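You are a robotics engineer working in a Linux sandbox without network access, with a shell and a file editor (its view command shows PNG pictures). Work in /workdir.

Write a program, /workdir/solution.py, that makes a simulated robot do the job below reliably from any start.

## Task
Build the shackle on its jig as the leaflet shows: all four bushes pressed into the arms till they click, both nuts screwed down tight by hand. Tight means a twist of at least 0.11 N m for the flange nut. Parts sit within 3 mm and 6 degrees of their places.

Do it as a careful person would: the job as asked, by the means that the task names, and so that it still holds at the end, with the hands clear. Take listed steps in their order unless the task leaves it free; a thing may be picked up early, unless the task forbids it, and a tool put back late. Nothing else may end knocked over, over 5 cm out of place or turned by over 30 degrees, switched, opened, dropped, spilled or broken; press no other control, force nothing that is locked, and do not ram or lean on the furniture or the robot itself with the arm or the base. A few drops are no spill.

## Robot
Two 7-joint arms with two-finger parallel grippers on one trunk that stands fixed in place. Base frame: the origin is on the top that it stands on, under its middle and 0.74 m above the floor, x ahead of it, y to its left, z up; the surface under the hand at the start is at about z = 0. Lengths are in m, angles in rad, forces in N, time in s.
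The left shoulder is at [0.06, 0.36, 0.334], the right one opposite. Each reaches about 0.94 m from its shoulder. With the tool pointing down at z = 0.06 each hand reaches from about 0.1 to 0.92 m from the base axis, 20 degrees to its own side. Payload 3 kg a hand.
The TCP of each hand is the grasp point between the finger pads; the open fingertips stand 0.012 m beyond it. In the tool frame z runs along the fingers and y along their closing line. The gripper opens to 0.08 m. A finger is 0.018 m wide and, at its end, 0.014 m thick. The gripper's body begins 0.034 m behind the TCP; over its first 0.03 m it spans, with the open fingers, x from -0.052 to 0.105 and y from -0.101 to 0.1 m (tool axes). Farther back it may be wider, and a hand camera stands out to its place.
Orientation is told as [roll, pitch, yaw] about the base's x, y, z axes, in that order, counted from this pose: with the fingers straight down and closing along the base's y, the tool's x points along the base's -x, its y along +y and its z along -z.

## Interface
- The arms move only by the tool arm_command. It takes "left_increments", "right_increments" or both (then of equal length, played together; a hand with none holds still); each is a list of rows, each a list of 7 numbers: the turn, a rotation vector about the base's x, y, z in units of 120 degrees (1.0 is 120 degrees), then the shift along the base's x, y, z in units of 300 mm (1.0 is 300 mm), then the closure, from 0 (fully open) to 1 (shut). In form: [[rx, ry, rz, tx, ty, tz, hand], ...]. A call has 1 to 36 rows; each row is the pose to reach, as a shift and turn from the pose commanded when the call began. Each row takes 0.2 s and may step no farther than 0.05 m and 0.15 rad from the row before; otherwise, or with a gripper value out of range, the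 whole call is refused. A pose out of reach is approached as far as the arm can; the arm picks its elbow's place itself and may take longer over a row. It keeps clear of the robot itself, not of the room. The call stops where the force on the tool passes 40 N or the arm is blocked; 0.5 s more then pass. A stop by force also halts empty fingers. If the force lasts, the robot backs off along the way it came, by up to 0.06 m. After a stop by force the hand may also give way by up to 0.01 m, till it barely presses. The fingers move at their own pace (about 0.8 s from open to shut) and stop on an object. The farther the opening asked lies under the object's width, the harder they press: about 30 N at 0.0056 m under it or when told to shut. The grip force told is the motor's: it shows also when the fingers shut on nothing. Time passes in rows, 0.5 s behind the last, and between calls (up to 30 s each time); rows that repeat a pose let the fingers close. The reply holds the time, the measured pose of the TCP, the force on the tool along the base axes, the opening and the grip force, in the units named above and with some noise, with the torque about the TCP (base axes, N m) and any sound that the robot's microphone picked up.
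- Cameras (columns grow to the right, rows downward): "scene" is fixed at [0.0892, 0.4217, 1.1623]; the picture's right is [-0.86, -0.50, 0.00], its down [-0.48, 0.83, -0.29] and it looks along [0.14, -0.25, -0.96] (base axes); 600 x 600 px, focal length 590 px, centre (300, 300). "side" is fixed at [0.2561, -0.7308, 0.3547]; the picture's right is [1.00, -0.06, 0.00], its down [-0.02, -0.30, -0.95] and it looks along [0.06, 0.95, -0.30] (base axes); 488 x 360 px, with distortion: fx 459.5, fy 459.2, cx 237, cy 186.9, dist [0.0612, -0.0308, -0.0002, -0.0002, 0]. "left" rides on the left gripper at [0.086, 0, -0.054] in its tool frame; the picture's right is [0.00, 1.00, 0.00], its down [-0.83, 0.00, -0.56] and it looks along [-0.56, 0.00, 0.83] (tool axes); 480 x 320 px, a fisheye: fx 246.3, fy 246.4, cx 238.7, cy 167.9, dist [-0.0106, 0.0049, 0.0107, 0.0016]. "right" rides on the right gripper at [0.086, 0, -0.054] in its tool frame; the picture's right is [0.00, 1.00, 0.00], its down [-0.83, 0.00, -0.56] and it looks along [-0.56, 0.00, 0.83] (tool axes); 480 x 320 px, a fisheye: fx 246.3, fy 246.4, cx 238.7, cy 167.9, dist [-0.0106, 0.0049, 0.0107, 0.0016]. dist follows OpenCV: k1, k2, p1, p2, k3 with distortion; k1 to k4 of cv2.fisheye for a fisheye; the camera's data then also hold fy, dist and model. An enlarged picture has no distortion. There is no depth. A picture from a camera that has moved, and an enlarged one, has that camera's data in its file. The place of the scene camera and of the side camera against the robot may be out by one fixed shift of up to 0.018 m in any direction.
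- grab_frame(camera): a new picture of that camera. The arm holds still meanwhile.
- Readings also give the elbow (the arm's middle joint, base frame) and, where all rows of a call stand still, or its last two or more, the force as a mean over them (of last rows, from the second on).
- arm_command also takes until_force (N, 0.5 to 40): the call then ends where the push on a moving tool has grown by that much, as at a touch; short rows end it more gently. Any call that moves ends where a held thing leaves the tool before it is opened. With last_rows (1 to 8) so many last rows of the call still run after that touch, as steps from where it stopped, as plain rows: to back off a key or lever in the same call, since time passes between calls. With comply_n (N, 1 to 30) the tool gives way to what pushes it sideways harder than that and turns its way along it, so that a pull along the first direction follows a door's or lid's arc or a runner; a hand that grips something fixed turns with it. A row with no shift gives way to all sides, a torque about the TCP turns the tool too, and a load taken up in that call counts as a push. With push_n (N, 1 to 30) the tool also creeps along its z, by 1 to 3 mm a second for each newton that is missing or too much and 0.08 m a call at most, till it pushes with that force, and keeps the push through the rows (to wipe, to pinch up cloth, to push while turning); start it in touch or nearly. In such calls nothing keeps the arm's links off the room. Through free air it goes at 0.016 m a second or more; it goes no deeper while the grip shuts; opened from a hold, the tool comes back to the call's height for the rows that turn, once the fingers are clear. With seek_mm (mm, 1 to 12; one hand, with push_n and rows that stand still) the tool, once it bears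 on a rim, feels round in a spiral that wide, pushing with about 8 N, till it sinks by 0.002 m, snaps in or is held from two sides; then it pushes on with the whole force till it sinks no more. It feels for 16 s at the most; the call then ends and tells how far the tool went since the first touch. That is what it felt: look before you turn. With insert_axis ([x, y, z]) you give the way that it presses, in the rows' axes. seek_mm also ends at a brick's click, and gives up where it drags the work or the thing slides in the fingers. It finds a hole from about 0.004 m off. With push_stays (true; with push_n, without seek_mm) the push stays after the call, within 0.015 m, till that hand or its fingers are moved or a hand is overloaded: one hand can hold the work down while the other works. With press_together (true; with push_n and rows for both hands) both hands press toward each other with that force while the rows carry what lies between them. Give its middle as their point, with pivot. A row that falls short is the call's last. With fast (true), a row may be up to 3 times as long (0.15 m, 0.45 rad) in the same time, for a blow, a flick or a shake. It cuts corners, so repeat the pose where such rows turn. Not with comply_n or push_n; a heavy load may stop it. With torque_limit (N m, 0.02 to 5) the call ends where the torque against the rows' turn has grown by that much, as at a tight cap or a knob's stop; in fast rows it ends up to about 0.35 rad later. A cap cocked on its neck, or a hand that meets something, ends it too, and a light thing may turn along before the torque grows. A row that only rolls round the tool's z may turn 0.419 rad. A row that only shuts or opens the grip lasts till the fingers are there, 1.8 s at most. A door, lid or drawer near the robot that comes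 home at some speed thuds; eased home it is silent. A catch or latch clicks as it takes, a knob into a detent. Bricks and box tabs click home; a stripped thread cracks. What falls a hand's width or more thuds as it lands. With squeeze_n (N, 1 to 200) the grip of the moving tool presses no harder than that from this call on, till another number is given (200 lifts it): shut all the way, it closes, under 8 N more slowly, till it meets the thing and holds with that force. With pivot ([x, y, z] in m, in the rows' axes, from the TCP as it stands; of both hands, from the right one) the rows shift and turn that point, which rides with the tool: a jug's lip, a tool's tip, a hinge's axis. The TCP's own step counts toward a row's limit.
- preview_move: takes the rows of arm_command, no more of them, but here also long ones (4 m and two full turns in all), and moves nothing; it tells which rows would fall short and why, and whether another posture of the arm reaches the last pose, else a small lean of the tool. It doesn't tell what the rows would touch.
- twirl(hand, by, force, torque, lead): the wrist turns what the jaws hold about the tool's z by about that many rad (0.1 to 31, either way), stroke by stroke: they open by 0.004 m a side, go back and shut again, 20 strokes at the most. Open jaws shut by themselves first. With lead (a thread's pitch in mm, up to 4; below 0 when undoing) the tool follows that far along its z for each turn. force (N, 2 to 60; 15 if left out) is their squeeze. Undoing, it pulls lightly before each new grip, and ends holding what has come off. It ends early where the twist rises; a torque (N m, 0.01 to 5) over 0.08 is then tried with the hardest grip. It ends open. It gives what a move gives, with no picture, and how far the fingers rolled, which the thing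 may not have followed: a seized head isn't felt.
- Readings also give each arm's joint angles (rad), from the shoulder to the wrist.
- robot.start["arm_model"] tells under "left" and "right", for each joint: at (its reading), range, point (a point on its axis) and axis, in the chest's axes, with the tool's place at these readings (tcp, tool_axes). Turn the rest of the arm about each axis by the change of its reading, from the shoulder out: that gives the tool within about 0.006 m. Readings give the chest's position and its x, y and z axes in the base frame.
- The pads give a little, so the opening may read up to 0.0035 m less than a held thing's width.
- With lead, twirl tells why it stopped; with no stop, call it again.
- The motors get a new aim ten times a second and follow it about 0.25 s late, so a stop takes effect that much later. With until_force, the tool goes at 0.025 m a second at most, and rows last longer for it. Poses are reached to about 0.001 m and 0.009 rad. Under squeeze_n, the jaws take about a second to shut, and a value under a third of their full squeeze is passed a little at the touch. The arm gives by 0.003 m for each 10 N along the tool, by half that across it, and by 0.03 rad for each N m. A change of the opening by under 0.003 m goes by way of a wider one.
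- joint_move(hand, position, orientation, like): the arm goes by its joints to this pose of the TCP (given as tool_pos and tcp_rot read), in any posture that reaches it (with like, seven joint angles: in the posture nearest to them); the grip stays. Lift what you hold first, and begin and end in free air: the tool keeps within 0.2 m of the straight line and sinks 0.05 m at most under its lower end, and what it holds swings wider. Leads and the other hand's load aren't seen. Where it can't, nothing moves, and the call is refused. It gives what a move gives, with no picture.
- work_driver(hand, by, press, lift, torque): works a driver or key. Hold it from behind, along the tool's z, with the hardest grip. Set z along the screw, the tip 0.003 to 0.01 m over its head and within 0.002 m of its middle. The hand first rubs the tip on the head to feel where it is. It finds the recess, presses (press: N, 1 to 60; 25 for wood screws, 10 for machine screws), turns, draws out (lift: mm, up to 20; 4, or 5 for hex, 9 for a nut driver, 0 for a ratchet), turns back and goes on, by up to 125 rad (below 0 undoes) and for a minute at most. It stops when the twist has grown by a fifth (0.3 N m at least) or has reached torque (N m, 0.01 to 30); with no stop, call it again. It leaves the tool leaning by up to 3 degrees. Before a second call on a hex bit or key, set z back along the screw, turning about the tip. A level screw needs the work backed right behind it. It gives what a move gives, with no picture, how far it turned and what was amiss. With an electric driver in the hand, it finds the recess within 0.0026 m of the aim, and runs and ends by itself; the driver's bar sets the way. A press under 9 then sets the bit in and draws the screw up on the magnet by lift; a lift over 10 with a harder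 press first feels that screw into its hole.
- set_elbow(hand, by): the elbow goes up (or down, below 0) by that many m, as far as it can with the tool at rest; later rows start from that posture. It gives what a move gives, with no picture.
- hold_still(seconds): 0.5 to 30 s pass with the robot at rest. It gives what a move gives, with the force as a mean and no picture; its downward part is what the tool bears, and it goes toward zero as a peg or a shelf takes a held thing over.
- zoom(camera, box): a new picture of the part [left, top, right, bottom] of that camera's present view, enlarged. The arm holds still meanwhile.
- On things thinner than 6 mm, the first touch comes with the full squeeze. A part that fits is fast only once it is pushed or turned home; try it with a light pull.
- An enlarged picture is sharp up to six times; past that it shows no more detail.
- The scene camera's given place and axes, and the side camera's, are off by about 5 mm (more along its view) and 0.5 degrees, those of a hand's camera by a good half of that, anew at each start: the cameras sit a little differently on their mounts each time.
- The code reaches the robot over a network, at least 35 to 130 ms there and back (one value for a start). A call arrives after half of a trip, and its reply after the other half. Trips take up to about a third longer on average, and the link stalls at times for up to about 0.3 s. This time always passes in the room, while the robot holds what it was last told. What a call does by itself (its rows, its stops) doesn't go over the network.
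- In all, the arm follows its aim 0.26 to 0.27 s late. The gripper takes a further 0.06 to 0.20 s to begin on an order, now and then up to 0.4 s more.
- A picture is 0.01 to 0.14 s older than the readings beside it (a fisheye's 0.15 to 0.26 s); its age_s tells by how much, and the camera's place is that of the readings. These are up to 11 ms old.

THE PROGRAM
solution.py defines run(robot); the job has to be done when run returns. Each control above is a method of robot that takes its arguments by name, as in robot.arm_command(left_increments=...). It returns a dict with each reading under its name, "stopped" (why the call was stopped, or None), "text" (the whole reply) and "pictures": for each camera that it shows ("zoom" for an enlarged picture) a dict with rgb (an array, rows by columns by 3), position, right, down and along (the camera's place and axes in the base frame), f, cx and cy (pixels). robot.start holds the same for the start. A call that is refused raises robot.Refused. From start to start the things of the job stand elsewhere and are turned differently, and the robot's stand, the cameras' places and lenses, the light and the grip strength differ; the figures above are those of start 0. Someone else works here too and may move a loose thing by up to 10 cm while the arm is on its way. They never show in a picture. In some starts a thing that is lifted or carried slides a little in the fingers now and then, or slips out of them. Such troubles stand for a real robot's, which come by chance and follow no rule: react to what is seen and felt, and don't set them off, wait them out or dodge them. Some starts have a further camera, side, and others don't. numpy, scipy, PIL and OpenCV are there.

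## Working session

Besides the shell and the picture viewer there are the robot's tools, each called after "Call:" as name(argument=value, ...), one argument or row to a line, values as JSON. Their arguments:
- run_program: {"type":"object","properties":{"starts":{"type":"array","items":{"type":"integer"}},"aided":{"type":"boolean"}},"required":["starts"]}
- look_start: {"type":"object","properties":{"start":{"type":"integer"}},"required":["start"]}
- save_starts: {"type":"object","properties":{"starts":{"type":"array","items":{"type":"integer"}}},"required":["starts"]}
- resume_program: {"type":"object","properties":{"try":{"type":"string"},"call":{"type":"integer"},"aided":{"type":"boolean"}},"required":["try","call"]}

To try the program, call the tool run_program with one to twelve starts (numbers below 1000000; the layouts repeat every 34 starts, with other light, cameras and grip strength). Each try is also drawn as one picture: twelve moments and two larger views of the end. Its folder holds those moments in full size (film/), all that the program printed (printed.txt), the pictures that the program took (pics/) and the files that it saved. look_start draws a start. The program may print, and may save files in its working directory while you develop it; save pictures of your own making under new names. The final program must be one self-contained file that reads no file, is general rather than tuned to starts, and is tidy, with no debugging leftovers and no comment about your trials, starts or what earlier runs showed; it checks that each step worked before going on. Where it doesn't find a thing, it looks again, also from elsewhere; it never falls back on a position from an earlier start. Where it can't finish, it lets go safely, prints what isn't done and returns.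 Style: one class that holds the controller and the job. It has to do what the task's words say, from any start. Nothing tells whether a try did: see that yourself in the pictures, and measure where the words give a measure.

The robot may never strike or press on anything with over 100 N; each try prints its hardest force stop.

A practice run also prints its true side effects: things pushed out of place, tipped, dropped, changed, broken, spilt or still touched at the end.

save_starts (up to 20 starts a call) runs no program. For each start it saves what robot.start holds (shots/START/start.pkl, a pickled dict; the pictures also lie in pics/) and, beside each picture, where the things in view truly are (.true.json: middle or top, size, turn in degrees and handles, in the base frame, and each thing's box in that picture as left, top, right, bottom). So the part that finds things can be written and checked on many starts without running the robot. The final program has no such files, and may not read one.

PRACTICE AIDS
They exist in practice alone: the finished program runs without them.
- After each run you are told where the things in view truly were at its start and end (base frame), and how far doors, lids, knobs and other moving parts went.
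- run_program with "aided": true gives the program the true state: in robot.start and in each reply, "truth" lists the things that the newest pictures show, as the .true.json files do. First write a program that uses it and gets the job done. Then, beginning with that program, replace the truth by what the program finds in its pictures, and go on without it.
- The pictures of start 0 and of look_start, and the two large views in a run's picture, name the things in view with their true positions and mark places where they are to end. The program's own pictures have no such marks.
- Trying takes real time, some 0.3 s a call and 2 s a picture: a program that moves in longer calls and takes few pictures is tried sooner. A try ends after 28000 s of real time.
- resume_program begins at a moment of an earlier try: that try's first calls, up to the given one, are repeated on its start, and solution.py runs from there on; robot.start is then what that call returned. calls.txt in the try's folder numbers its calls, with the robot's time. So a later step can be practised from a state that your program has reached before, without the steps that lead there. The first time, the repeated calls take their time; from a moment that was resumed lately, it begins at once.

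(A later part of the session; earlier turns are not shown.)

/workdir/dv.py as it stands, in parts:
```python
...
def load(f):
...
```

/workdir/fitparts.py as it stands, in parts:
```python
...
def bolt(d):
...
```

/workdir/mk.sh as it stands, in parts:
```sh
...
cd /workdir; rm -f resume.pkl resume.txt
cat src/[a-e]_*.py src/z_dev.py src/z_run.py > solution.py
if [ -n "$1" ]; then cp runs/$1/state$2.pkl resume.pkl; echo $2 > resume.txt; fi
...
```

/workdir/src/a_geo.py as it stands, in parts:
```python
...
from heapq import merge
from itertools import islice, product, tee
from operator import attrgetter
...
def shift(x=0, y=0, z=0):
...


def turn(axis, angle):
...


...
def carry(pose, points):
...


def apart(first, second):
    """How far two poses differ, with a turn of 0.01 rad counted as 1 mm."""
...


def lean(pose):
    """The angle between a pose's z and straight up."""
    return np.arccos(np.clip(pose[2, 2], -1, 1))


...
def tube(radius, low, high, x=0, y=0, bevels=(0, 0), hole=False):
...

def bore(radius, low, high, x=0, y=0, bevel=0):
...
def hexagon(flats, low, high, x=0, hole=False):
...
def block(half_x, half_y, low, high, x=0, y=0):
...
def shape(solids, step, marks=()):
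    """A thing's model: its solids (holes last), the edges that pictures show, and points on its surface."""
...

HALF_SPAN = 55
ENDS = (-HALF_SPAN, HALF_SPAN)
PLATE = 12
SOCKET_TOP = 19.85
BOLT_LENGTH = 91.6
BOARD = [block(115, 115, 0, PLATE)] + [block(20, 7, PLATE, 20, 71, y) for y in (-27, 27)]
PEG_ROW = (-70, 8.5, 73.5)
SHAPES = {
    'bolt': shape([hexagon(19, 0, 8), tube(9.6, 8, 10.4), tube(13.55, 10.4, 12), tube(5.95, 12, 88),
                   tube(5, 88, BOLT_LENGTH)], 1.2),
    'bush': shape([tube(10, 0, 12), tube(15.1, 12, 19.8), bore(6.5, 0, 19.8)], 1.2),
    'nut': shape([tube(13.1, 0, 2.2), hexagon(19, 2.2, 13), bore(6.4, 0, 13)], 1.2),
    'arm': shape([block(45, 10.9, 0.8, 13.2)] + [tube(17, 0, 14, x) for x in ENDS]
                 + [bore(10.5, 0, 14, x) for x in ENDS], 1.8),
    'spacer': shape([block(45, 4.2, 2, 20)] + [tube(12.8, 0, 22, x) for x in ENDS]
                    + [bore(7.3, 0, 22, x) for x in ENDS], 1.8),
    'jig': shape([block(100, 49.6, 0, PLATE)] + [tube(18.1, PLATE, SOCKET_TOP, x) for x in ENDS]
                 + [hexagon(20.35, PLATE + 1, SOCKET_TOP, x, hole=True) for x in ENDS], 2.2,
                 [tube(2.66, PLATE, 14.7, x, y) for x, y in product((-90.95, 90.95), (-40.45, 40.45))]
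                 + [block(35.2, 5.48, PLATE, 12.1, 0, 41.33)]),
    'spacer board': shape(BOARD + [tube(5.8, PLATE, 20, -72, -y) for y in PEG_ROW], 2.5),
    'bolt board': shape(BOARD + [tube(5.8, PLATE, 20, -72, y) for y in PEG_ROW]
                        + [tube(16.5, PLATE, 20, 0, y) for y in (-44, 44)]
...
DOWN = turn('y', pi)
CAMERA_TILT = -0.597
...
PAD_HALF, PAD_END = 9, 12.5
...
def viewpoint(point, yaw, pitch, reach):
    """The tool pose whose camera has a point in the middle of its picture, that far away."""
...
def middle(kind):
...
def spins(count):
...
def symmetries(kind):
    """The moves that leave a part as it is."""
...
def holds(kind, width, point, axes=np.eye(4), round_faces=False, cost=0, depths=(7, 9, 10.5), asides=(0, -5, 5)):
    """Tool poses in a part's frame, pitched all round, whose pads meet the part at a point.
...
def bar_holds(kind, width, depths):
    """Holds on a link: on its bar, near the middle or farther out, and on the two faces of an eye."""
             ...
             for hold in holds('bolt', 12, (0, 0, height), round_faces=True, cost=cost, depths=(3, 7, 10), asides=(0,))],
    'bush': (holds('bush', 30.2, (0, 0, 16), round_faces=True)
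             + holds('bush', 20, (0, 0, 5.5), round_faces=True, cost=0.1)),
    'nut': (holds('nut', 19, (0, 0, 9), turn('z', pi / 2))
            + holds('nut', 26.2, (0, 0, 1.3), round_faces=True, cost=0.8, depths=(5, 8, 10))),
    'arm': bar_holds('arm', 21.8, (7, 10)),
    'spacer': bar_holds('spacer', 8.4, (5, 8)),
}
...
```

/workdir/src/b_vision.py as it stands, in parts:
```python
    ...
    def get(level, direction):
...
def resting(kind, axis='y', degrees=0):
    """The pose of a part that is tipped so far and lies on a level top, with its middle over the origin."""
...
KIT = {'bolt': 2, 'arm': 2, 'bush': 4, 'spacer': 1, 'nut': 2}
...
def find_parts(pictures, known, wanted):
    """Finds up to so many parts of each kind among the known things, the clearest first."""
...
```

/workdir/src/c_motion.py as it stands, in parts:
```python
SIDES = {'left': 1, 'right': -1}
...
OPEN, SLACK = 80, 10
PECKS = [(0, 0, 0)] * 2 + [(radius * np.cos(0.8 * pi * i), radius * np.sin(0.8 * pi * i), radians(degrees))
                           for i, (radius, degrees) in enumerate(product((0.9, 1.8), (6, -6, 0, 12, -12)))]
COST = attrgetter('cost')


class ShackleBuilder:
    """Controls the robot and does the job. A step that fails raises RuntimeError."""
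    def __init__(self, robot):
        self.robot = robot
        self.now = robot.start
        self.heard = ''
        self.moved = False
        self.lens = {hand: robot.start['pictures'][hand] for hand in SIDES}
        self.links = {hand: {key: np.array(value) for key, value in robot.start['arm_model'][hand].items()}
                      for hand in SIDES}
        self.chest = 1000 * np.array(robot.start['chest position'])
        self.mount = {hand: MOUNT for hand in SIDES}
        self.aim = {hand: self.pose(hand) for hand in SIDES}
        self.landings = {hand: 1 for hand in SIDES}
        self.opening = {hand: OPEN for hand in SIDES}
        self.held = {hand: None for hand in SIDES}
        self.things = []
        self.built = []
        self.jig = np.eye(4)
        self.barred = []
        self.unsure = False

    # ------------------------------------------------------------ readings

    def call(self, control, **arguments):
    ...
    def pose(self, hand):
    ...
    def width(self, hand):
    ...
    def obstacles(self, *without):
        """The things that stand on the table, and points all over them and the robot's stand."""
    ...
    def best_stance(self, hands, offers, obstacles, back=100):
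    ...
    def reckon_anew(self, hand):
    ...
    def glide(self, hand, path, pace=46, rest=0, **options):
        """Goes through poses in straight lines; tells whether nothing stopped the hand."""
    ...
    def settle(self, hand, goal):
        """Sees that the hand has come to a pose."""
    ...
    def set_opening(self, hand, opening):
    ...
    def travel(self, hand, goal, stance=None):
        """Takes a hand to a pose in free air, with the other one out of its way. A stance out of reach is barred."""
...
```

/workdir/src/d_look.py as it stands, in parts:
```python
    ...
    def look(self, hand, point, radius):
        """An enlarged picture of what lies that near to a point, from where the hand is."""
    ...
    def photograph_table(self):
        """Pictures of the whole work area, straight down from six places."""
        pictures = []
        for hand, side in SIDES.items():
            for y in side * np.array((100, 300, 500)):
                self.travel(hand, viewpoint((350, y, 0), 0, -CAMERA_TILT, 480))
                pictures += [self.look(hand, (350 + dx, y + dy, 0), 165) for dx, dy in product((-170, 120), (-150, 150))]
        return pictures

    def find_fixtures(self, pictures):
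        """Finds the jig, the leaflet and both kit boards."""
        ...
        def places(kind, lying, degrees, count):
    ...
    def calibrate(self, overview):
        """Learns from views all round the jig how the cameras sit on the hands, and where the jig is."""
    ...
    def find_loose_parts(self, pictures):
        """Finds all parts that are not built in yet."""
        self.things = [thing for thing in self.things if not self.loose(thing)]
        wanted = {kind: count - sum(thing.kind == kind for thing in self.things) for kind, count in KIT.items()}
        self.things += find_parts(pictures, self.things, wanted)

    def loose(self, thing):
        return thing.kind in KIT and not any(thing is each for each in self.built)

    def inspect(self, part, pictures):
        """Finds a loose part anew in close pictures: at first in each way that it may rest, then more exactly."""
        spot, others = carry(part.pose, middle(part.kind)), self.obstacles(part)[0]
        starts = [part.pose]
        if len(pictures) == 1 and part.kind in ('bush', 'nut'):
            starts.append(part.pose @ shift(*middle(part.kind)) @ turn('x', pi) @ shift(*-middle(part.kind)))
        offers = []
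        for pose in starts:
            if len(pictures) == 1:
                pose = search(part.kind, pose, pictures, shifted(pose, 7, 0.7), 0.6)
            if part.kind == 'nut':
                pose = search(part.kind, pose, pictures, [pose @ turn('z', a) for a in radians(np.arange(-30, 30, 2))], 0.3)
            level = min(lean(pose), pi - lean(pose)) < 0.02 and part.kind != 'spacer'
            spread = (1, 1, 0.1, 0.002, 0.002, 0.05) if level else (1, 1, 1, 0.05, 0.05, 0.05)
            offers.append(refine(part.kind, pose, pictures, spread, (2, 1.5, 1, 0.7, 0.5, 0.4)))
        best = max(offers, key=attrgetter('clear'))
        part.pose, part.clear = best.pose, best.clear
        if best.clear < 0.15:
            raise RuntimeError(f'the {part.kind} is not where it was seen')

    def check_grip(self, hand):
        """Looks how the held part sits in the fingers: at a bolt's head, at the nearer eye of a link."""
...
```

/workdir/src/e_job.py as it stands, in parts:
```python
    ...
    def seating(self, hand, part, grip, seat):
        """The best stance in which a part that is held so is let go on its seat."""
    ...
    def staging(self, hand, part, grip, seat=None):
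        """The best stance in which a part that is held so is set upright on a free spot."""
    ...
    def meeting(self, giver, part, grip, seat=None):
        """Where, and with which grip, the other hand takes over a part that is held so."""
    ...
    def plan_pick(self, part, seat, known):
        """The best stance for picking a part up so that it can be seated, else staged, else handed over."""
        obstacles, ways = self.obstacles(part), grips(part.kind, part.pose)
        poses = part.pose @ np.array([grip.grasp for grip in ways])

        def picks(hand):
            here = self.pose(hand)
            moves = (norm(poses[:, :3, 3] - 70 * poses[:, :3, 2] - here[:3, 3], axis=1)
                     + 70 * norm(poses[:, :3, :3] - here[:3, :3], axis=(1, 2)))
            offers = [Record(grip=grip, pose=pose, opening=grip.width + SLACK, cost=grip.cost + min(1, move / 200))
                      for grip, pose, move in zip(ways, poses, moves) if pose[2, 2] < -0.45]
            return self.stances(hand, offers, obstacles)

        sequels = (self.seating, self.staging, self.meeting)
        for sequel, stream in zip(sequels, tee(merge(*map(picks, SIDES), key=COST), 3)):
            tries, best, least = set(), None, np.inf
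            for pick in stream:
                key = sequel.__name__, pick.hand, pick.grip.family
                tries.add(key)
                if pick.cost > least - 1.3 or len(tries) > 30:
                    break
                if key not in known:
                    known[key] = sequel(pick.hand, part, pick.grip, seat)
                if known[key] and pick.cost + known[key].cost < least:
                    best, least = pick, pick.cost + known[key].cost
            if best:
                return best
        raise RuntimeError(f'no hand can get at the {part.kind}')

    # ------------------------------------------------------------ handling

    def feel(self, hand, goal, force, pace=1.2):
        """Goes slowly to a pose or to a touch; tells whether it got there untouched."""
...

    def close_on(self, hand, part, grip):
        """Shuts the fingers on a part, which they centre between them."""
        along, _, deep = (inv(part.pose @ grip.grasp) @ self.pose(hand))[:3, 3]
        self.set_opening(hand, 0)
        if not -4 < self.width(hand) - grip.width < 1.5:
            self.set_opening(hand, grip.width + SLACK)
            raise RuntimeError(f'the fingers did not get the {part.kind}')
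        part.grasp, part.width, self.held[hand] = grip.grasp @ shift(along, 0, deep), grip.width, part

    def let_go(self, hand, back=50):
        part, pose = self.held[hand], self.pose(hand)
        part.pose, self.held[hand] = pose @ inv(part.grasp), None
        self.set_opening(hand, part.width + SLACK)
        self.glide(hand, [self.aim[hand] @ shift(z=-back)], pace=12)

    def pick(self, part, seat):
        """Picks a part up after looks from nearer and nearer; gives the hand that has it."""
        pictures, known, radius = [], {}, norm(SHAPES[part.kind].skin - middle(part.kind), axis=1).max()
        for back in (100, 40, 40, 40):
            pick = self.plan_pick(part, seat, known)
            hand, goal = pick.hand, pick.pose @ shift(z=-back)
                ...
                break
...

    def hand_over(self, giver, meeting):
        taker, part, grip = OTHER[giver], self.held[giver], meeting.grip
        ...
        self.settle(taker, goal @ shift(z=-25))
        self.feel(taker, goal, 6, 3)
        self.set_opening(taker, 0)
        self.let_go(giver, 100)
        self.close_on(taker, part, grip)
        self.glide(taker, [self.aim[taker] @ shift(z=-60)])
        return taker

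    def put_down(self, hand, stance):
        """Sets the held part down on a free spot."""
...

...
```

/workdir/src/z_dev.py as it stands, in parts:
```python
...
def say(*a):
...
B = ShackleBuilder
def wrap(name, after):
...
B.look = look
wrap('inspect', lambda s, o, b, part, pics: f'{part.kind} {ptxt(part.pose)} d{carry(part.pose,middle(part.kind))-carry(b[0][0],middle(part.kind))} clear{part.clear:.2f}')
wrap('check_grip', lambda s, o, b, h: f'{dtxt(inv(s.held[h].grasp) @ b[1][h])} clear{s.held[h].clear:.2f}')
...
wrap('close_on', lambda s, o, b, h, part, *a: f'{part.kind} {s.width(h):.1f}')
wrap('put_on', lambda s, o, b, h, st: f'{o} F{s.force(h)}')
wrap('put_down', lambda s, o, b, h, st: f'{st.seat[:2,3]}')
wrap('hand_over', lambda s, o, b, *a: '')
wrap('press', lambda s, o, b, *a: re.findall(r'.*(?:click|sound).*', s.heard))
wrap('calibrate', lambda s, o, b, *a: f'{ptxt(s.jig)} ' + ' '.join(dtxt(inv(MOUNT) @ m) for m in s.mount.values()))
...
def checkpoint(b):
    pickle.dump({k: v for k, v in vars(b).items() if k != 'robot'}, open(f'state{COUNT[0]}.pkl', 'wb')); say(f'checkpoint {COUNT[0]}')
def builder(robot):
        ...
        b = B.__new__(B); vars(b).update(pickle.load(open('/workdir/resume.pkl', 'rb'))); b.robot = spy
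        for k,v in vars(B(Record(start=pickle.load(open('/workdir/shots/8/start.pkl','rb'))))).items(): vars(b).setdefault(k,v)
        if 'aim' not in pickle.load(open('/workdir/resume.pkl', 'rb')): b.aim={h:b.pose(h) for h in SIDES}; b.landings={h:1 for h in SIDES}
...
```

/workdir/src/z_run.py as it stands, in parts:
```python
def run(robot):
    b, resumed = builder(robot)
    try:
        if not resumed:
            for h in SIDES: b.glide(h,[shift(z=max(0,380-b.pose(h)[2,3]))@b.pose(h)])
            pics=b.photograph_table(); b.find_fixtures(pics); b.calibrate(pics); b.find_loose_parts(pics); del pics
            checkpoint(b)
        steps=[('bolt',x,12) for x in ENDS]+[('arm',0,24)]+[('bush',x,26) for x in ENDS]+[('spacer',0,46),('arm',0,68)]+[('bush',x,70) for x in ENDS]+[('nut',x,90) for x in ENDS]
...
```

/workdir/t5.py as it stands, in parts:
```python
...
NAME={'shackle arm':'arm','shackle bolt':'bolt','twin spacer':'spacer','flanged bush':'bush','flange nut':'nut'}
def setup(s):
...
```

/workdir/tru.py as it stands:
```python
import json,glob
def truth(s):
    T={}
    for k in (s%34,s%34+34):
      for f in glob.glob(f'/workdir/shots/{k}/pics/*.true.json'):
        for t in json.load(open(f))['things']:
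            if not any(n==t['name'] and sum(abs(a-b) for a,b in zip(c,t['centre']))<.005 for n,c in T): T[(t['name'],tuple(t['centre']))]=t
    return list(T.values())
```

```bash
cd /workdir && python - <<'E'
import re
s=open('src/a_geo.py').read()
a=s.index("HALF_SPAN = 55"); b=s.index("    'spacer board'")
new='''HALF_SPAN = 55
ENDS = (-HALF_SPAN, HALF_SPAN)
PLATE = 12
SOCKET_TOP = 19.9
BOLT_LENGTH = 91.6
BOARD = [block(115, 115, 0, PLATE)] + [block(20, 7, PLATE, 20, 71, y) for y in (-27, 27)]
PEG_ROW = (-70, 8.5, 73.5)
SHAPES = {
    'bolt': shape([hexagon(19, 0, 8), tube(9.5, 8, 10.4), tube(13.45, 10.4, 12), tube(5.9, 12, 88),
                   tube(5, 88, BOLT_LENGTH)], 1.2),
    'bush': shape([tube(9.85, 0, 12, bevels=(1.1, 0)), tube(14.95, 12, 20, bevels=(0, 0.8)),
                   bore(6.45, 0, 20, bevel=1)], 1.2),
    'nut': shape([tube(13, 0, 2.2), hexagon(19, 2.2, 13), bore(6.35, 0, 13)], 1.2),
    'arm': shape([block(45, 11.05, 0.8, 13.2)] + [tube(17.8, 0, 14, x, bevels=(1.35, 1.35)) for x in ENDS]
                 + [bore(10.15, 0, 14, x, bevel=1) for x in ENDS], 1.8),
    'spacer': shape([block(45, 4.05, 2, 20)] + [tube(12.9, 0, 22, x, bevels=(0.65, 0.65)) for x in ENDS]
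                    + [bore(6.45, 0, 22, x, bevel=1.15) for x in ENDS], 1.8),
    'jig': shape([block(99.2, 49, 0, PLATE)] + [tube(17.95, PLATE, SOCKET_TOP, x) for x in ENDS]
                 + [hexagon(20.1, PLATE + 1, SOCKET_TOP, x, hole=True) for x in ENDS], 2.2,
                 [tube(2.5, PLATE, 14.6, x, y) for x, y in product((-90, 90), (-40, 40))]
                 + [block(34.9, 5.45, PLATE, 12.1, 0, 41)]),
'''
s=s[:a]+new+s[b:]
s=s.replace("holds('bush', 30.2,","holds('bush', 30,").replace("holds('nut', 26.2,","holds('nut', 26,").replace("bar_holds('arm', 21.8,","bar_holds('arm', 22.1,").replace("bar_holds('spacer', 8.4,","bar_holds('spacer', 8.1,")
open('src/a_geo.py','w').write(s)
E
cat t6.py t7.py; cat g8.py | head -50; ls runs | tr '\n' ' '
```

```text
from t5 import *
class R: pass
r=R(); r.start=pickle.load(open('shots/8/start.pkl','rb'))
def judge(s,t):
    for u in truth(s):
        c=np.array(u['centre'])*1000; d=norm(carry(t.pose,middle(t.kind))-c)
        if d<14 and u['name'] in NAME:
            dt=abs(np.degrees(lean(t.pose))-u['tilt'])
            return ('T' if NAME[u['name']]==t.kind and d<6 and dt<12 else 'w'),d,dt
    return 'F',0,0
if __name__=='__main__':
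  for s in map(int,sys.argv[1:]):
    L,J=setup(s); b=ShackleBuilder(r); t0=time.time(); b.find_fixtures(L); t1=time.time(); log=[]
    F=find_parts(L,b.things,KIT,log); t2=time.time()
    nm=lambda t:f"{t.kind[:2]}{np.degrees(lean(t.pose)).round() and int(np.degrees(lean(t.pose))) or ''}"
    print(s,len(F),'%.0f+%.0fs'%(t1-t0,t2-t1),*[f"{nm(t)}{judge(s,t)[0]}{t.clear:.2f}".replace('0.','.') for t in F],'| rej',*[f"{nm(t)}{judge(s,t)[0]}{t.clear:.2f}".replace('0.','.') for t,ok in sorted(log,key=lambda e:-e[0].clear) if not ok and (judge(s,t)[0]!='T' or not any(norm(f.pose[:3,3]-t.pose[:3,3])<10 for f in F))][:5], 'err %.1f'%max(judge(s,t)[1] for t in F))
from t6 import *
ims=[]
def crop(L,t,F,S=240,r=45):
    c=carry(t.pose,middle(t.kind)); p=min(showing(L,c,0),key=lambda p:np.abs(project(p,carry(inv(p.camera),c))-240).max())
    im=draw(p,F,1440); u,v=(project(p,carry(inv(p.camera),c))*3); im=cv2.getRectSubPix(im,(r*7,r*7),(float(u),float(v)))
    return cv2.resize(im,(S,S),interpolation=cv2.INTER_AREA)
for s in map(int,sys.argv[1:]):
    L,J=setup(s); b=ShackleBuilder(r); b.find_fixtures(L)
    F=find_parts(L,b.things,KIT)
    for p in L: find_edges(p)
    for t in F:
        if judge(s,t)[0]!='T':
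            im=crop(L,t,b.things+[t]); cv2.putText(im,f'{s} {t.kind} {np.degrees(lean(t.pose)):.0f} {t.pose[:2,3].round()}',(2,12),0,.4,(0,0,255)); ims.append(im)
    for u in truth(s):
        c=np.array(u['centre'])*1000
        if u['name'] in NAME and not any(norm(carry(t.pose,middle(t.kind))-c)<14 for t in F):
            t=Record(kind='nut',pose=shift(*c)@shift(z=-6)); im=crop(L,t,[],r=70); cv2.putText(im,f"{s} missed {u['name']} {u['tilt']}",(2,12),0,.4,(0,0,255)); ims.append(im)
grid(ims,6)
from dv import *
S=pickle.load(open('runs/012_start8/state90.pkl','rb')); J=S['jig']; M=S['mount']
P=[pic('012_start8',int(f.split('pic')[1][:-4])) for f in glob.glob('runs/012_start8/pic*.pkl')]
P+=[pic('021_start8',101),pic('019_start8',104),pic('023_start8',109),pic('027_start8',174),pic('024_start8',118),pic('024_start8',144)]
for p in P: p.camera=p.tool@M[p.hand]
P=showing(P,J[:3,3],60)
def jig(v): return shape([block(v[0],v[1],0,PLATE)]+[tube(v[2], PLATE, v[3], x) for x in ENDS]+[hexagon(v[4], v[5], v[3], x, hole=True) for x in ENDS],2.2,[tube(v[6], PLATE, v[7], x, y) for x, y in product((-90, 90), (-40, 40))]+[block(v[8],v[9],PLATE,12.1,0,v[10])])
w=np.array((99.2,49.2,17.95,19.9,20.2,12.5,2.65,14.7,34.9,5.45,41.))
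spread=np.r_[3,3,.2,1e-5,1e-5,.01,(3,3,5,.005,.005,.005)*2]
ms=lambda v:{h:M[h]@nudge(r) for h,r in zip(SIDES,v[6:18].reshape(2,6))}
def place(v): return [inv(p.tool@ms(v)[p.hand])@J@nudge(v[:6]) for p in P]
def resid(model,T,p):
    E=outline(model,p,T)
    if len(E)<6: return 0,0
    px,n=trace(p,E,T); s=p.f/norm(carry(T,E[:,:3]),axis=1); o,c=match(p,px,n,max(1.6,.8*np.median(s))); return (c*np.exp(-(o/s/.3)**2)).sum(),len(E)
for it in range(2):
    v=fit(jig(w),P,place,spread,(1.5,1,1,.7,.7,.5,.5,.4,.4)); print(v[:6],v[6:9],v[12:15])
    Q=[(T,p) for T,p in zip(place(v),P) if norm(T[:3,3])<300]
    for i in range(len(w)):
        sc=[]
        for d in (-.4,-.2,0,.2,.4):
            u=w.copy(); u[i]+=d; m=jig(u); a=np.sum([resid(m,T,p) for T,p in Q],0); sc.append((a[0]/a[1],d))
        w[i]+=max(sc)[1]
    print(w,max(sc)[0])
pickle.dump((ms(v),J@nudge(v[:6])),open('mount8.pkl','wb'))
002_start1 004_start2 005_start2 006_start2 007_start2 008_start2 009_start0 009_start1 009_start11 009_start20 009_start23 009_start27 009_start3 009_start6 010_start0 010_start1 010_start11 010_start16 010_start22 010_start25 010_start27 010_start3 010_start30 010_start6 010_start7 010_start8 011_start11 011_start16 011_start19 011_start23 011_start25 011_start27 011_start29 011_start3 011_start34 011_start35 011_start6 011_start7 012_start28 012_start8 013_start8 014_start8 015_start8 016_start8 017_start8 018_start8 019_start8 020_start8 021_start8 022_start8 023_start8 024_start8 025_start8 026_start20 026_start3 026_start8 027_start8 
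```

```bash
cd /workdir && cat t5.py && cat > t6.py <<'E'
from t5 import *
class R: pass
r=R(); r.start=pickle.load(open('shots/8/start.pkl','rb'))
def judge(s,t):
    for u in truth(s):
        c=np.array(u['centre'])*1000; d=norm(carry(t.pose,middle(t.kind))-c)
        if d<14 and u['name'] in NAME:
            dt=abs(np.degrees(lean(t.pose))-u['tilt'])
            return ('T' if NAME[u['name']]==t.kind and d<6 and dt<12 else 'w'),d,dt
    return 'F',0,0
if __name__=='__main__':
  for s in map(int,sys.argv[1:]):
    L,J=setup(s); b=ShackleBuilder(r); t0=time.time(); b.find_fixtures(L); t1=time.time()
    F=find_parts(L,b.things,KIT); t2=time.time()
    nm=lambda t:f"{t.kind[:2]}{np.degrees(lean(t.pose)).round() and int(np.degrees(lean(t.pose))) or ''}"
    print(s,len(F),'%.0f+%.0fs'%(t1-t0,t2-t1),*[f"{nm(t)}{judge(s,t)[0]}{t.clear:.2f}".replace('0.','.') for t in F], 'err %.1f'%max(judge(s,t)[1] for t in F),flush=True)
E
(python t6.py 34 35 3 6 7 11 > /tmp/o1 2>&1 & python t6.py 16 19 23 25 27 29 > /tmp/o2 2>&1; wait; cat /tmp/o1 /tmp/o2)
```

```text
from dv import *
NAME={'shackle arm':'arm','shackle bolt':'bolt','twin spacer':'spacer','flanged bush':'bush','flange nut':'nut'}
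def setup(s):
    M,J=pickle.load(open(f'runs/011_start{s}/cal3.pkl','rb')); L=load(f'runs/011_start{s}/log.pkl')
    for p in L: p.camera=p.tool@M[p.hand]
    return L,J
if __name__=='__main__':
  for s in map(int,sys.argv[1:]):
    L,J=setup(s); t0=time.time(); maps=edge_maps(L); C={}
    for k in RESTS: C[k]=[(i,)+c for i,r in enumerate(RESTS[k]) for c in scan(maps,k,r.pose,r.heights,r.yaws,40)]
    out=[]
    for t in truth(s):
        k=NAME.get(t['name'])
        if not k: continue
        c=np.array(t['centre'])*1000
        h=[(j%40,i,sc) for j,(i,sc,T) in enumerate(C[k]) if norm(carry(T,middle(k))[:2]-c[:2])<6 and abs(np.degrees(lean(T))-t['tilt'])<20]
        out.append(f"{k[:2]}{t['tilt'] or ''}:"+('#%d/%.2f'%(min(h)[0],min(h)[2]) if h else 'MISS'))
    print(s,*sorted(out),'%.1f'%(time.time()-t0))
34 11 4+13s arT.56 spT.48 arT.47 buT.54 buT.52 nuT.51 buT.51 boT.49 boT.49 buT.38 nu50T.38 err 3.6
35 11 3+10s sp1T.61 arT.59 arT.52 nuT.63 buT.56 nu180T.55 boT.53 buT.52 boT.48 buT.48 buT.47 err 3.0
3 11 4+13s sp2T.57 arT.56 arT.53 nuT.57 nuT.53 buT.52 boT.51 boT.51 buT.50 buT.45 bu64T.51 err 3.9
6 11 4+11s arT.61 sp5T.56 arT.53 nuT.60 boT.56 nuT.52 buT.52 buT.52 bu180T.51 bu180T.51 bo97T.33 err 2.9
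7 11 3+15s arT.56 arT.53 spT.49 buT.59 buT.56 boT.43 buT.42 nuT.42 buT.40 bo94T.38 nu40T.37 err 3.1
11 11 4+17s sp6T.58 arT.57 arT.52 nuT.59 nuT.58 buT.51 buT.50 buT.50 boT.47 boT.43 bu91T.40 err 2.7
16 11 4+13s sp2T.59 arT.53 arT.48 nuT.64 boT.57 buT.57 boT.55 buT.53 buT.43 buT.38 nu42T.34 err 2.2
19 11 3+13s sp2T.61 arT.60 arT.56 nuT.65 nuT.61 boT.61 boT.59 buT.57 buT.57 bu179T.54 bu88T.41 err 1.4
23 11 4+11s sp6T.62 arT.57 arT.53 buT.58 buT.58 buT.52 buT.49 nuT.49 nuT.47 boT.47 bo94T.37 err 4.1
25 11 4+11s arT.52 sp3T.52 arT.50 buT.54 nu179T.49 buT.45 nuT.43 buT.40 buT.40 boT.38 boT.34 err 2.6
27 11 4+14s arT.57 arT.55 nuT.70 buT.60 nuT.58 buT.56 boT.55 buT.55 buT.54 boT.50 sp89T.56 err 1.6
29 11 4+15s spT.60 arT.58 arT.57 nuT.62 buT.61 buT.59 buT.53 boT.46 buT.45 boT.43 nu45T.41 err 1.9
```

```bash
cd /workdir && python - <<'E'
from tru import truth
import numpy as np
for s in range(34):
    T=truth(s); J=[t for t in T if 'jig' in t['name']][0]; c=np.array(J['centre'])*1000
    out=[]
    for t in T:
        if t['name'] in ('shackle arm','shackle bolt','twin spacer','flanged bush','flange nut'):
            d=np.array(t['centre'])*1000-c
            lim=(130,180) if t['name'] in('shackle arm','twin spacer') else (75,125)
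            if abs(d[0])<lim[0] and abs(d[1])<lim[1]: out.append(f"{t['name'].split()[1][:3]}({d[0]:.0f},{d[1]:.0f},z{1000*t['centre'][2]:.0f},t{t['tilt']},y{t.get('turn_deg',t.get('turn'))})")
    print(s,c[:2].round(),*out)
E
grep -h "inspect\|check_grip\|press\|down" runs/027_start8/log.txt | cut -c1-150 | head -40
```

```text
#151 t214 c0.0 inspect arm [352.4  507.21  20.  ] lean0.0 yaw100.4 d[-0.35 -0.72 -0.  ] clear0.40
#155 t219 c0.1 inspect arm [352.66 506.91  20.01] lean0.0 yaw100.3 d[ 0.26 -0.29  0.02] clear0.48
#164 t237 c0.6 check_grip [ 1.87  0.08 -1.32] [-0.   0.7  0. ] clear0.26
down [-0.13  0.24  1.69] [-0.3  0.1 -0.9]
#178 t262 c0.1 inspect bush [170.79 -56.8   -0.02] lean0.0 yaw-0.1 d[-0.28  0.47 -0.02] clear0.55
#182 t267 c0.1 inspect bush [170.73 -56.79  -0.05] lean0.0 yaw-0.1 d[-0.05  0.   -0.04] clear0.68
#189 t277 c0.5 check_grip [-1.79 -0.14  1.14] [ 0.  -2.2  0. ] clear0.42
down [ 0.4  -0.1  26.56] [-0.3  0.4  0.1]
#204 t302 c0.5 press []
#209 t314 c0.1 inspect bush [186.75 504.6   11.98] lean0.0 yaw0.0 d[-0.55 -0.69 -0.02] clear0.58
#214 t323 c0.0 inspect bush [186.76 504.24  11.98] lean0.0 yaw0.0 d[ 0.01 -0.36  0.  ] clear0.69
#221 t339 c0.4 check_grip [ 0.19 -0.11 -0.44] [ 0.  -0.3  0. ] clear0.45
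down [ 0.06 -0.19 26.83] [ 0.1  1.  -0.6]
#236 t365 c0.6 press []
#242 t379 c0.1 inspect spacer [397.39 171.21  -0.  ] lean1.0 yaw86.7 d[-0.21 -0.64 -0.41] clear0.51
#247 t392 c0.1 inspect spacer [397.36 171.25  -0.06] lean1.1 yaw86.6 d[-0.01  0.05 -0.06] clear0.48
#255 t408 c0.4 check_grip [-0.18 -0.16  0.93] [ 0.  -0.3 -0. ] clear0.20
down [ 0.27 -0.27  0.06] [ 0.5  0.2 -1.6]
#270 t428 c0.1 inspect arm [442.24 -30.83  20.01] lean0.0 yaw93.4 d[-0.14 -0.13  0.01] clear0.44
#275 t433 c0.1 inspect arm [442.16 -30.68  20.04] lean0.0 yaw93.3 d[-0.08  0.15  0.03] clear0.50
#282 t443 c0.5 check_grip [ 1.38 -0.   -2.65] [-0.  -0.9 -0. ] clear0.31
down [1.77 0.98 3.62] [ 0.3 -0.5  2. ]Traceback (most recent call last):
  File "<stdin>", line 4, in <module>
IndexError: list index out of range
```

```bash
cd /workdir && python - <<'E'
from tru import truth
import numpy as np
print(truth(1)[0], {t['name'] for t in truth(1)})
E
cat tab.py | head -20
```

```text
{'name': 'shackle arm', 'centre': [0.359, 0.311, 0.027], 'size': [0.146, 0.034, 0.014], 'yaw': -87.0, 'tilt': 0, 'foot_top_z': [0.02, 0.034], 'box': [176, 269, 226, 334]} {'flange nut', 'flanged bush', 'shackle bolt', 'spacer kit board', 'shackle arm', 'bolt kit board', 'twin spacer', 'leaflet'}
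import json,glob
for s in range(36):
    T={}
    for f in glob.glob(f'shots/{s}/pics/*.true.json'):
        for t in json.load(open(f))['things']:
            T[(t['name'],tuple(t['centre']))]=t
    print('==',s, [f.split('_')[-1][:-10] for f in glob.glob(f'shots/{s}/pics/*.true.json')].count('side'),end=' ')
    ab={'shackle arm':'A','shackle bolt':'B','twin spacer':'S','flanged bush':'u','flange nut':'n','leaflet':'L','bolt kit board':'K1','spacer kit board':'K2'}
    for k in sorted(T):
        t=T[k]; c=t['centre']
        print(f"{ab.get(k[0],k[0])}({c[0]*1000:.0f},{c[1]*1000:.0f},{c[2]*1000:.0f}"+(f" y{t['yaw']:.0f}" if ab.get(k[0],'J') in 'ASLK1K2J' else '')+(f" T{t['tilt']}" if t['tilt'] else '')+')',end=' ')
    print()
```

```bash
cd /workdir && python - <<'E'
s=open('src/e_job.py').read()
a=s.index("    def pick(self, part, seat):"); b=s.index("    def hand_over(")
s=s[:a]+'''    def grab(self, part, seat):
        """Grips a part after looks from nearer and nearer; gives the hand that has it."""
        pictures, known, radius = [], {}, norm(SHAPES[part.kind].skin - middle(part.kind), axis=1).max()
        for back in (100, 40, 40, 40):
            pick = self.plan_pick(part, seat, known)
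            hand, goal = pick.hand, pick.pose @ shift(z=-back)
            if len(pictures) > 1 and apart(self.pose(hand), goal) < 12:
                break
            self.opening[hand] = pick.opening
            self.travel(hand, goal, pick)
            pictures.append(self.look(hand, carry(part.pose, middle(part.kind)), radius + 10))
            self.inspect(part, pictures)
        self.settle(hand, pick.pose @ shift(z=-back))
        try:
            if not self.feel(hand, pick.pose, 6, 5):
                raise RuntimeError(f'the fingers met something on their way to the {part.kind}')
            self.close_on(hand, part, pick.grip)
        except RuntimeError:
            self.unsure, self.barred = True, self.barred + [pick]
            self.glide(hand, [goal], pace=12)
            raise
        return hand

    def pick(self, parts, seat=None):
        """Picks up the first of the parts that a hand can get at; gives that hand."""
        for part in parts:
            if self.plan_pick(part, seat, {}):
                hand = self.grab(part, seat)
                self.glide(hand, [shift(z=up) @ self.aim[hand] for up in (12, 45)], pace=12)
                return hand
        return None

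'''+s[b:]
open('/tmp/x','w').write(s)
E
echo
```

```text
(no output)
```

```bash
cd /workdir && python - <<'E'
s=open('src/e_job.py').read()
s=s.replace('''        raise RuntimeError(f'no hand can get at the {part.kind}')

    # ------------------------------------------------------------ handling''','''        return None

    # ------------------------------------------------------------ handling''')
a=s.index("    def pick(self, part, seat):"); b=s.index("    def hand_over(")
s=s[:a]+'''    def grab(self, part, seat):
        """Grips a part after looks from nearer and nearer; gives the hand that has it, None if none can get at it."""
        pictures, known = [], {}
        for back in (100, 40, 40, 40):
            pick = self.plan_pick(part, seat, known)
            if not pick:
                return None
            hand, goal = pick.hand, pick.pose @ shift(z=-back)
            if len(pictures) > 1 and apart(self.pose(hand), goal) < 12:
                break
            self.opening[hand] = pick.opening
            self.travel(hand, goal, pick)
            self.inspect(hand, part, pictures)
        self.settle(hand, pick.pose @ shift(z=-back))
        if not (self.feel(hand, pick.pose, 6, 5) and self.close_on(hand, part, pick.grip)):
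            self.unsure, self.barred = True, self.barred + [pick]
            self.glide(hand, [goal], pace=12)
            raise RuntimeError(f'the fingers did not get the {part.kind}')
        return hand

    def pick(self, parts, seat=None):
        """Picks up the first of the parts that a hand can get at; gives that hand, or None."""
        hand = next(filter(None, (self.grab(part, seat) for part in parts)), None)
        if hand:
            self.glide(hand, [shift(z=up) @ self.aim[hand] for up in (12, 45)], pace=12)
        return hand

'''+s[b:]
a=s.index("    def close_on("); b=s.index("    def let_go(")
s=s[:a]+'''    def close_on(self, hand, part, grip):
        """Shuts the fingers on a part, which they centre between them; tells whether they have it."""
        along, _, deep = (inv(part.pose @ grip.grasp) @ self.pose(hand))[:3, 3]
        self.set_opening(hand, 0)
        if not -4 < self.width(hand) - grip.width < 1.5:
            self.set_opening(hand, grip.width + SLACK)
            return False
        part.grasp, part.width, self.held[hand] = grip.grasp @ shift(along, 0, deep), grip.width, part
        return True

'''+s[b:]
s=s.replace('''        self.feel(taker, goal, 6, 3)
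        self.set_opening(taker, 0)
        self.let_go(giver, 100)
        self.close_on(taker, part, grip)
        self.glide(taker, [self.aim[taker] @ shift(z=-60)])
        return taker
''','''        if not (self.feel(taker, goal, 6, 3) and self.close_on(taker, part, grip)):
            self.glide(taker, [goal @ shift(z=-80)])
            raise RuntimeError(f'the {part.kind} did not pass from hand to hand')
        self.let_go(giver, 100)
        self.glide(taker, [self.aim[taker] @ shift(z=-60)])
''')
a=s.index("    def put_down(")
s=s[:a]+'''    def put_down(self, hand):
        """Sets the held part down upright on a free spot, by way of the other hand if need be."""
        part = self.held[hand]
        stance = self.staging(hand, part, part)
        if not stance:
            raise RuntimeError(f'there is no place for the {part.kind}')
        self.travel(hand, shift(z=25) @ stance.pose, stance)
        self.check_grip(hand)
        self.settle(hand, shift(z=8) @ stance.seat @ part.grasp)
        self.feel(hand, shift(z=-4) @ stance.seat @ part.grasp, 3)
        self.let_go(hand)
        part.pose = shift(*carry(part.pose, middle(part.kind))[:2]) @ spin_of(part.pose) @ resting(part.kind)

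    def put_on(self, stance):
        """Lowers the held part into its socket or over the bolts."""
        hand, seat, part = stance.hand, stance.seat, self.held[stance.hand]
        entry = (SOCKET_TOP if part.kind == 'bolt' else BOLT_TOP) - carry(seat, SHAPES[part.kind].skin)[:, 2].min()

        def over(height, x=0, y=0, angle=0):
            goal = shift(x, y, height) @ seat @ turn('z', angle * (part.kind == 'bolt')) @ part.grasp
            foot = inv(part.grasp)[:3, 3]
            askew = (goal - self.pose(hand))[:3, :3] @ foot
            return shift(*askew * (part.kind == 'bolt' and norm(askew) < 1.5)) @ goal

        def height():
            return (self.pose(hand) @ inv(part.grasp))[2, 3] - seat[2, 3]

        self.travel(hand, over(entry + 28), stance)
        self.check_grip(hand)
        self.glide(hand, [over(entry + 12)], pace=15)
        self.glide(hand, [over(entry + 3)], pace=5)
        for x, y, angle in PECKS:
            self.glide(hand, [over(entry + 2, x, y, angle)], pace=3)
            self.feel(hand, over(entry - 7, x, y, angle), 7, 1)
            say('peck', np.array((x, y, angle)), round(height() - entry, 1), (self.pose(hand) @ inv(part.grasp) - seat)[:2, 3], self.force(hand))
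            if height() > entry - 2.5:
                continue
            if not self.now['stopped'] and self.feel(hand, over(min(entry - 7, stance.height + 4), angle=angle), 7, 5):
                self.feel(hand, over(stance.height - 2 * (part.kind != 'bush'), angle=angle), 4)
            say('down', (self.pose(hand) @ inv(part.grasp) - seat)[:3, 3], self.force(hand))
            if height() < {'bolt': 2, 'arm': 3, 'spacer': 3}.get(part.kind, entry):
                return
        self.barred.append(stance)
        self.glide(hand, [over(entry + 28)], pace=12)
        raise RuntimeError(f'the {part.kind} does not go on')

    # ------------------------------------------------------------ the job

    def holder(self):
        return next((hand for hand in SIDES if self.held[hand]), None)

    def bring(self, parts, seat=None):
        """Gets one of the parts into a hand, which can seat it or set it down; gives that hand."""
        hand = self.holder()
        if hand and not any(self.held[hand] is part for part in parts):
            self.put_down(hand)
        hand = self.holder() or self.pick(parts, seat)
        if not hand:
            self.barred = []
            others = [thing for thing in self.things if self.loose(thing) and not any(thing is part for part in parts)]
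            others = [thing for thing in others if norm(thing.pose[:3, 3] - parts[0].pose[:3, 3]) < 150]
            if self.pick(sorted(others, key=lambda thing: norm(thing.pose[:3, 3] - parts[0].pose[:3, 3]))):
                self.put_down(self.holder())
            self.unsure = True
            raise RuntimeError(f'no hand can get at the {parts[0].kind}')
        part = self.held[hand]
        if not (self.seating(hand, part, part, seat) or self.staging(hand, part, part)):
            self.hand_over(hand, self.meeting(hand, part, part))
        return self.holder()

    def in_the_way(self, part):
        """Whether a part lies where the shackle and the fingers need room."""
        x, y, z = carry(inv(self.jig) @ part.pose, SHAPES[part.kind].skin).T
        return ((np.hypot(np.maximum(0, np.abs(x) - HALF_SPAN), y) < 34) & (z > 17)).any()

    def fetch(self, kind, seat):
        """Clears the jig and gets a part of a kind into a hand that can seat it; gives that hand's stance."""
        for _ in range(8):
            loose = [thing for thing in self.things if self.loose(thing)]
            parts = sorted((part for part in loose if part.kind == kind),
                           key=lambda part: (not self.in_the_way(part), round(3 * lean(part.pose))))
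            if not parts:
                self.unsure = True
                raise RuntimeError(f'no loose {kind} is to be seen')
            strays = [part for part in loose if self.in_the_way(part) and part is not parts[0]]
            if strays:
                self.put_down(self.bring(strays))
                continue
            hand = self.bring(parts, seat)
            stance = self.seating(hand, self.held[hand], self.held[hand], seat)
            if stance:
                return stance
            self.put_down(hand)
        raise RuntimeError(f'the {kind} cannot be brought to the jig')

    def add(self, kind, seat):
        """Builds a part in."""
        stance = self.fetch(kind, seat)
        hand, part = stance.hand, self.held[stance.hand]
        checkpoint(self)
        self.put_on(stance)
        self.heard = ''
        if kind == 'nut':
            checkpoint(self)
            self.tighten(hand, seat)
        self.let_go(hand)
        self.built.append(part)
        part.pose = shift(*(part.pose - stance.seat)[:2, 3] * (kind == 'arm')) @ stance.seat
        try: self.inspect(hand, Record(kind=kind, pose=part.pose), [])
        except RuntimeError: self.unsure = False

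    def centre_arm(self):
        """Shifts the newest arm so that its eyes are round about the bolts."""
        arm = [part for part in self.built if part.kind == 'arm'][-1]
        seat = self.jig @ shift(z=min(arm.pose[2, 3], (arm.pose @ shift(z=14))[2, 3]))
        hand = self.grab(arm, seat)
        if hand:
            seat = min((seat @ side for side in symmetries('arm')), key=lambda pose: apart(pose, arm.pose))
            for way in (1.5, -1.5, 0):
                self.feel(hand, shift(z=0.5) @ seat @ shift(way) @ arm.grasp, 8)
            self.let_go(hand)
            arm.pose = seat

    def press(self, seat):
        """Presses a bush home with two fingertips astride its bolt."""
        top = seat @ shift(z=20)
        offers = [Record(pose=top @ spin @ turn('y', pitch) @ DOWN @ shift(PAD_HALF * np.sign(pitch), 0, -PAD_END - 1.5),
                         opening=15, cost=0) for spin, pitch in product(spins(12), radians((0, 48)))]
        stance = self.best_stance(SIDES, offers, self.obstacles(self.built[-1]), 50)
        if not stance:
            self.barred = []
            raise RuntimeError('no hand can get at the bush to press it')
        hand, self.opening[stance.hand] = stance.hand, 15
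        self.travel(hand, shift(z=90) @ stance.pose, stance)
        self.feel(hand, shift(z=16) @ stance.pose, 5, 5)
        self.feel(hand, shift(z=-3) @ stance.pose, 8)
        say('press touch', (self.pose(hand) - stance.pose)[:3, 3], self.force(hand))
        standing = (self.pose(hand) - stance.pose)[2, 3] > 6
        for force in () if standing else (25, 36):
            if 'snap' not in self.heard:
                self.feel(hand, shift(z=-16) @ stance.pose, force)
                say('pressed', (self.pose(hand) - stance.pose)[:3, 3], self.force(hand), 'snap' in self.heard)
        self.glide(hand, [shift(z=90) @ stance.pose])
        if 'snap' not in self.heard:
            self.centre_arm()
            raise RuntimeError('the bush has not clicked home')

    def tighten(self, hand, seat):
        """Screws the held nut down till it is tight."""
        part = self.held[hand]
        for _ in range(3):
            self.call('twirl', hand=hand, by=25, force=15, torque=0.18, lead=1.75)
            self.reckon_anew(hand)
            say('twirl', (self.pose(hand) @ inv(part.grasp) - seat)[:3, 3], self.now['text'][-500:])

    def survey(self):
        for hand in SIDES:
            self.glide(hand, [shift(z=max(0, 380 - self.pose(hand)[2, 3])) @ self.pose(hand)])
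        pictures = self.photograph_table()
        self.find_fixtures(pictures)
        self.calibrate(pictures)
        self.find_loose_parts(pictures)

    def insist(self, step, *arguments):
        """Repeats a step till it works, with a new look at the table where things may have moved."""
        self.barred = []
        for left in reversed(range(8)):
            try:
                if self.unsure and not self.holder():
                    self.find_loose_parts(self.photograph_table())
                return step(*arguments)
            except RuntimeError as trouble:
                if not left:
                    raise
                print(f'Trying again: {trouble}.')
                say(f'#{COUNT[0]} TROUBLE', trouble)

    def withdraw(self):
        """Sets down what is still held and takes both hands away."""
        for hand in sorted(SIDES, key=lambda hand: not self.held[hand]):
            for step in [self.put_down] * bool(self.held[hand]) + [self.park]:
                try:
                    step(hand)
                except RuntimeError as trouble:
                    print(f'While withdrawing: {trouble}.')

    def build(self):
        try:
            if not self.things:
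                self.insist(self.survey)
            for kind, x, z in STEPS[len(self.built):]:
                checkpoint(self)
                self.insist(self.add, kind, self.jig @ shift(x, 0, z))
                if kind == 'bush':
                    self.insist(self.press, self.jig @ shift(x, 0, z))
            print('The shackle is built.')
        except RuntimeError as trouble:
            print(f'Given up, as {trouble}. Not built in:', ', '.join(step[0] for step in STEPS[len(self.built):]))
        self.withdraw()


def run(robot):
    ShackleBuilder(robot).build()
'''
open('src/e_job.py','w').write(s)

s=open('src/a_geo.py').read()
s=s.replace('''def lean(pose):''','''def spin_of(pose):
    """The turn about z that a pose's x has, seen from above."""
    return turn('z', np.arctan2(pose[1, 0], pose[0, 0]))


def lean(pose):''')
s=s.replace("BOLT_LENGTH = 91.6\n","BOLT_LENGTH = 91.6\nBOLT_TOP = PLATE + BOLT_LENGTH\n")
open('src/a_geo.py','w').write(s)

s=open('src/c_motion.py').read()
s=s.replace('''COST = attrgetter('cost')''','''COST = attrgetter('cost')
STEPS = [(kind, x, z) for kind, z in (('bolt', 12), ('arm', 24), ('bush', 26), ('spacer', 46), ('arm', 68), ('bush', 70),
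                                      ('nut', 90)) for x in ((0,) if kind in ('arm', 'spacer') else ENDS)]''')
s=s.replace("        self.unsure = False\n\n    # ---","        self.unsure = False\n        self.lookouts = cycle(((350, 100, 480), (320, 40, 440), (380, 150, 460)))\n\n    # ---")
open('src/c_motion.py','w').write(s)
s=open('src/a_geo.py').read().replace("from itertools import islice","from itertools import cycle, islice"); open('src/a_geo.py','w').write(s)

s=open('src/d_look.py').read()
s=s.replace('''        """Pictures of the whole work area, straight down from six places."""
        pictures = []
        for hand, side in SIDES.items():
            for y in side * np.array((100, 300, 500)):
                self.travel(hand, viewpoint((350, y, 0), 0, -CAMERA_TILT, 480))
                pictures += [self.look(hand, (350 + dx, y + dy, 0), 165) for dx, dy in product((-170, 120), (-150, 150))]
''','''        """Pictures of the whole work area, straight down from six places, other ones than last time."""
        pictures, (x, inner, height) = [], next(self.lookouts)
        for hand, side in SIDES.items():
            for y in side * (inner + np.array((0, 200, 400))):
                self.travel(hand, viewpoint((x, y, 0), 0, -CAMERA_TILT, height))
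                pictures += [self.look(hand, (x + dx, y + dy, 0), 165) for dx, dy in product((-170, 120), (-150, 150))]
''')
s=s.replace('''        self.things += find_parts(pictures, self.things, wanted)
''','''        self.things += find_parts(pictures, self.things, wanted)
        self.unsure = False
''')
s=s.replace('''    def inspect(self, part, pictures):
        """Finds a loose part anew in close pictures: at first in each way that it may rest, then more exactly."""
        spot, others = carry(part.pose, middle(part.kind)), self.obstacles(part)[0]
''','''    def inspect(self, hand, part, pictures):
        """Adds a close picture of a part to the earlier ones and finds the part anew in them."""
        radius = norm(SHAPES[part.kind].skin - middle(part.kind), axis=1).max()
        pictures.append(self.look(hand, carry(part.pose, middle(part.kind)), radius + 10))
''')
s=s.replace('''        if best.clear < 0.15:
''','''        if best.clear < 0.22:
            self.unsure = True
''')
open('src/d_look.py','w').write(s)

s=open('src/z_dev.py').read()
s=s.replace("lambda s, o, b, part, pics:","lambda s, o, b, h, part, pics:")
s=s.replace("wrap('put_on', lambda s, o, b, h, st: f'{o} F{s.force(h)}')\nwrap('put_down', lambda s, o, b, h, st: f'{st.seat[:2,3]}')","wrap('put_on', lambda s, o, b, st: '')\nwrap('put_down', lambda s, o, b, h: f'{s.pose(h)[:2,3]}')\nwrap('centre_arm', lambda s, o, b: '')")
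s=s.replace("re.findall(r'.*(?:click|sound).*', s.heard)","re.findall(r'heard: \\w+', s.heard)")
s=s.replace("if k != 'robot'}","if k not in ('robot', 'lookouts')}")
s=s.replace("for k,v in vars(B(","for k,v in vars(B(")
open('src/z_dev.py','w').write(s)
open('src/z_run.py','w').write('''def run(robot):
    b, resumed = builder(robot)
    try: b.build()
    except Exception: say(traceback.format_exc()); print('CRASH')
    import resource
    print(b.now['time'], round(time.process_time()), resource.getrusage(resource.RUSAGE_SELF).ru_maxrss // 1024, 'MB')
''')
E
./mk.sh; free -m
```

```text
               total        used        free      shared  buff/cache   available
Mem:            3987         297        3766          13          95        3689
Swap:              0           0           0
```

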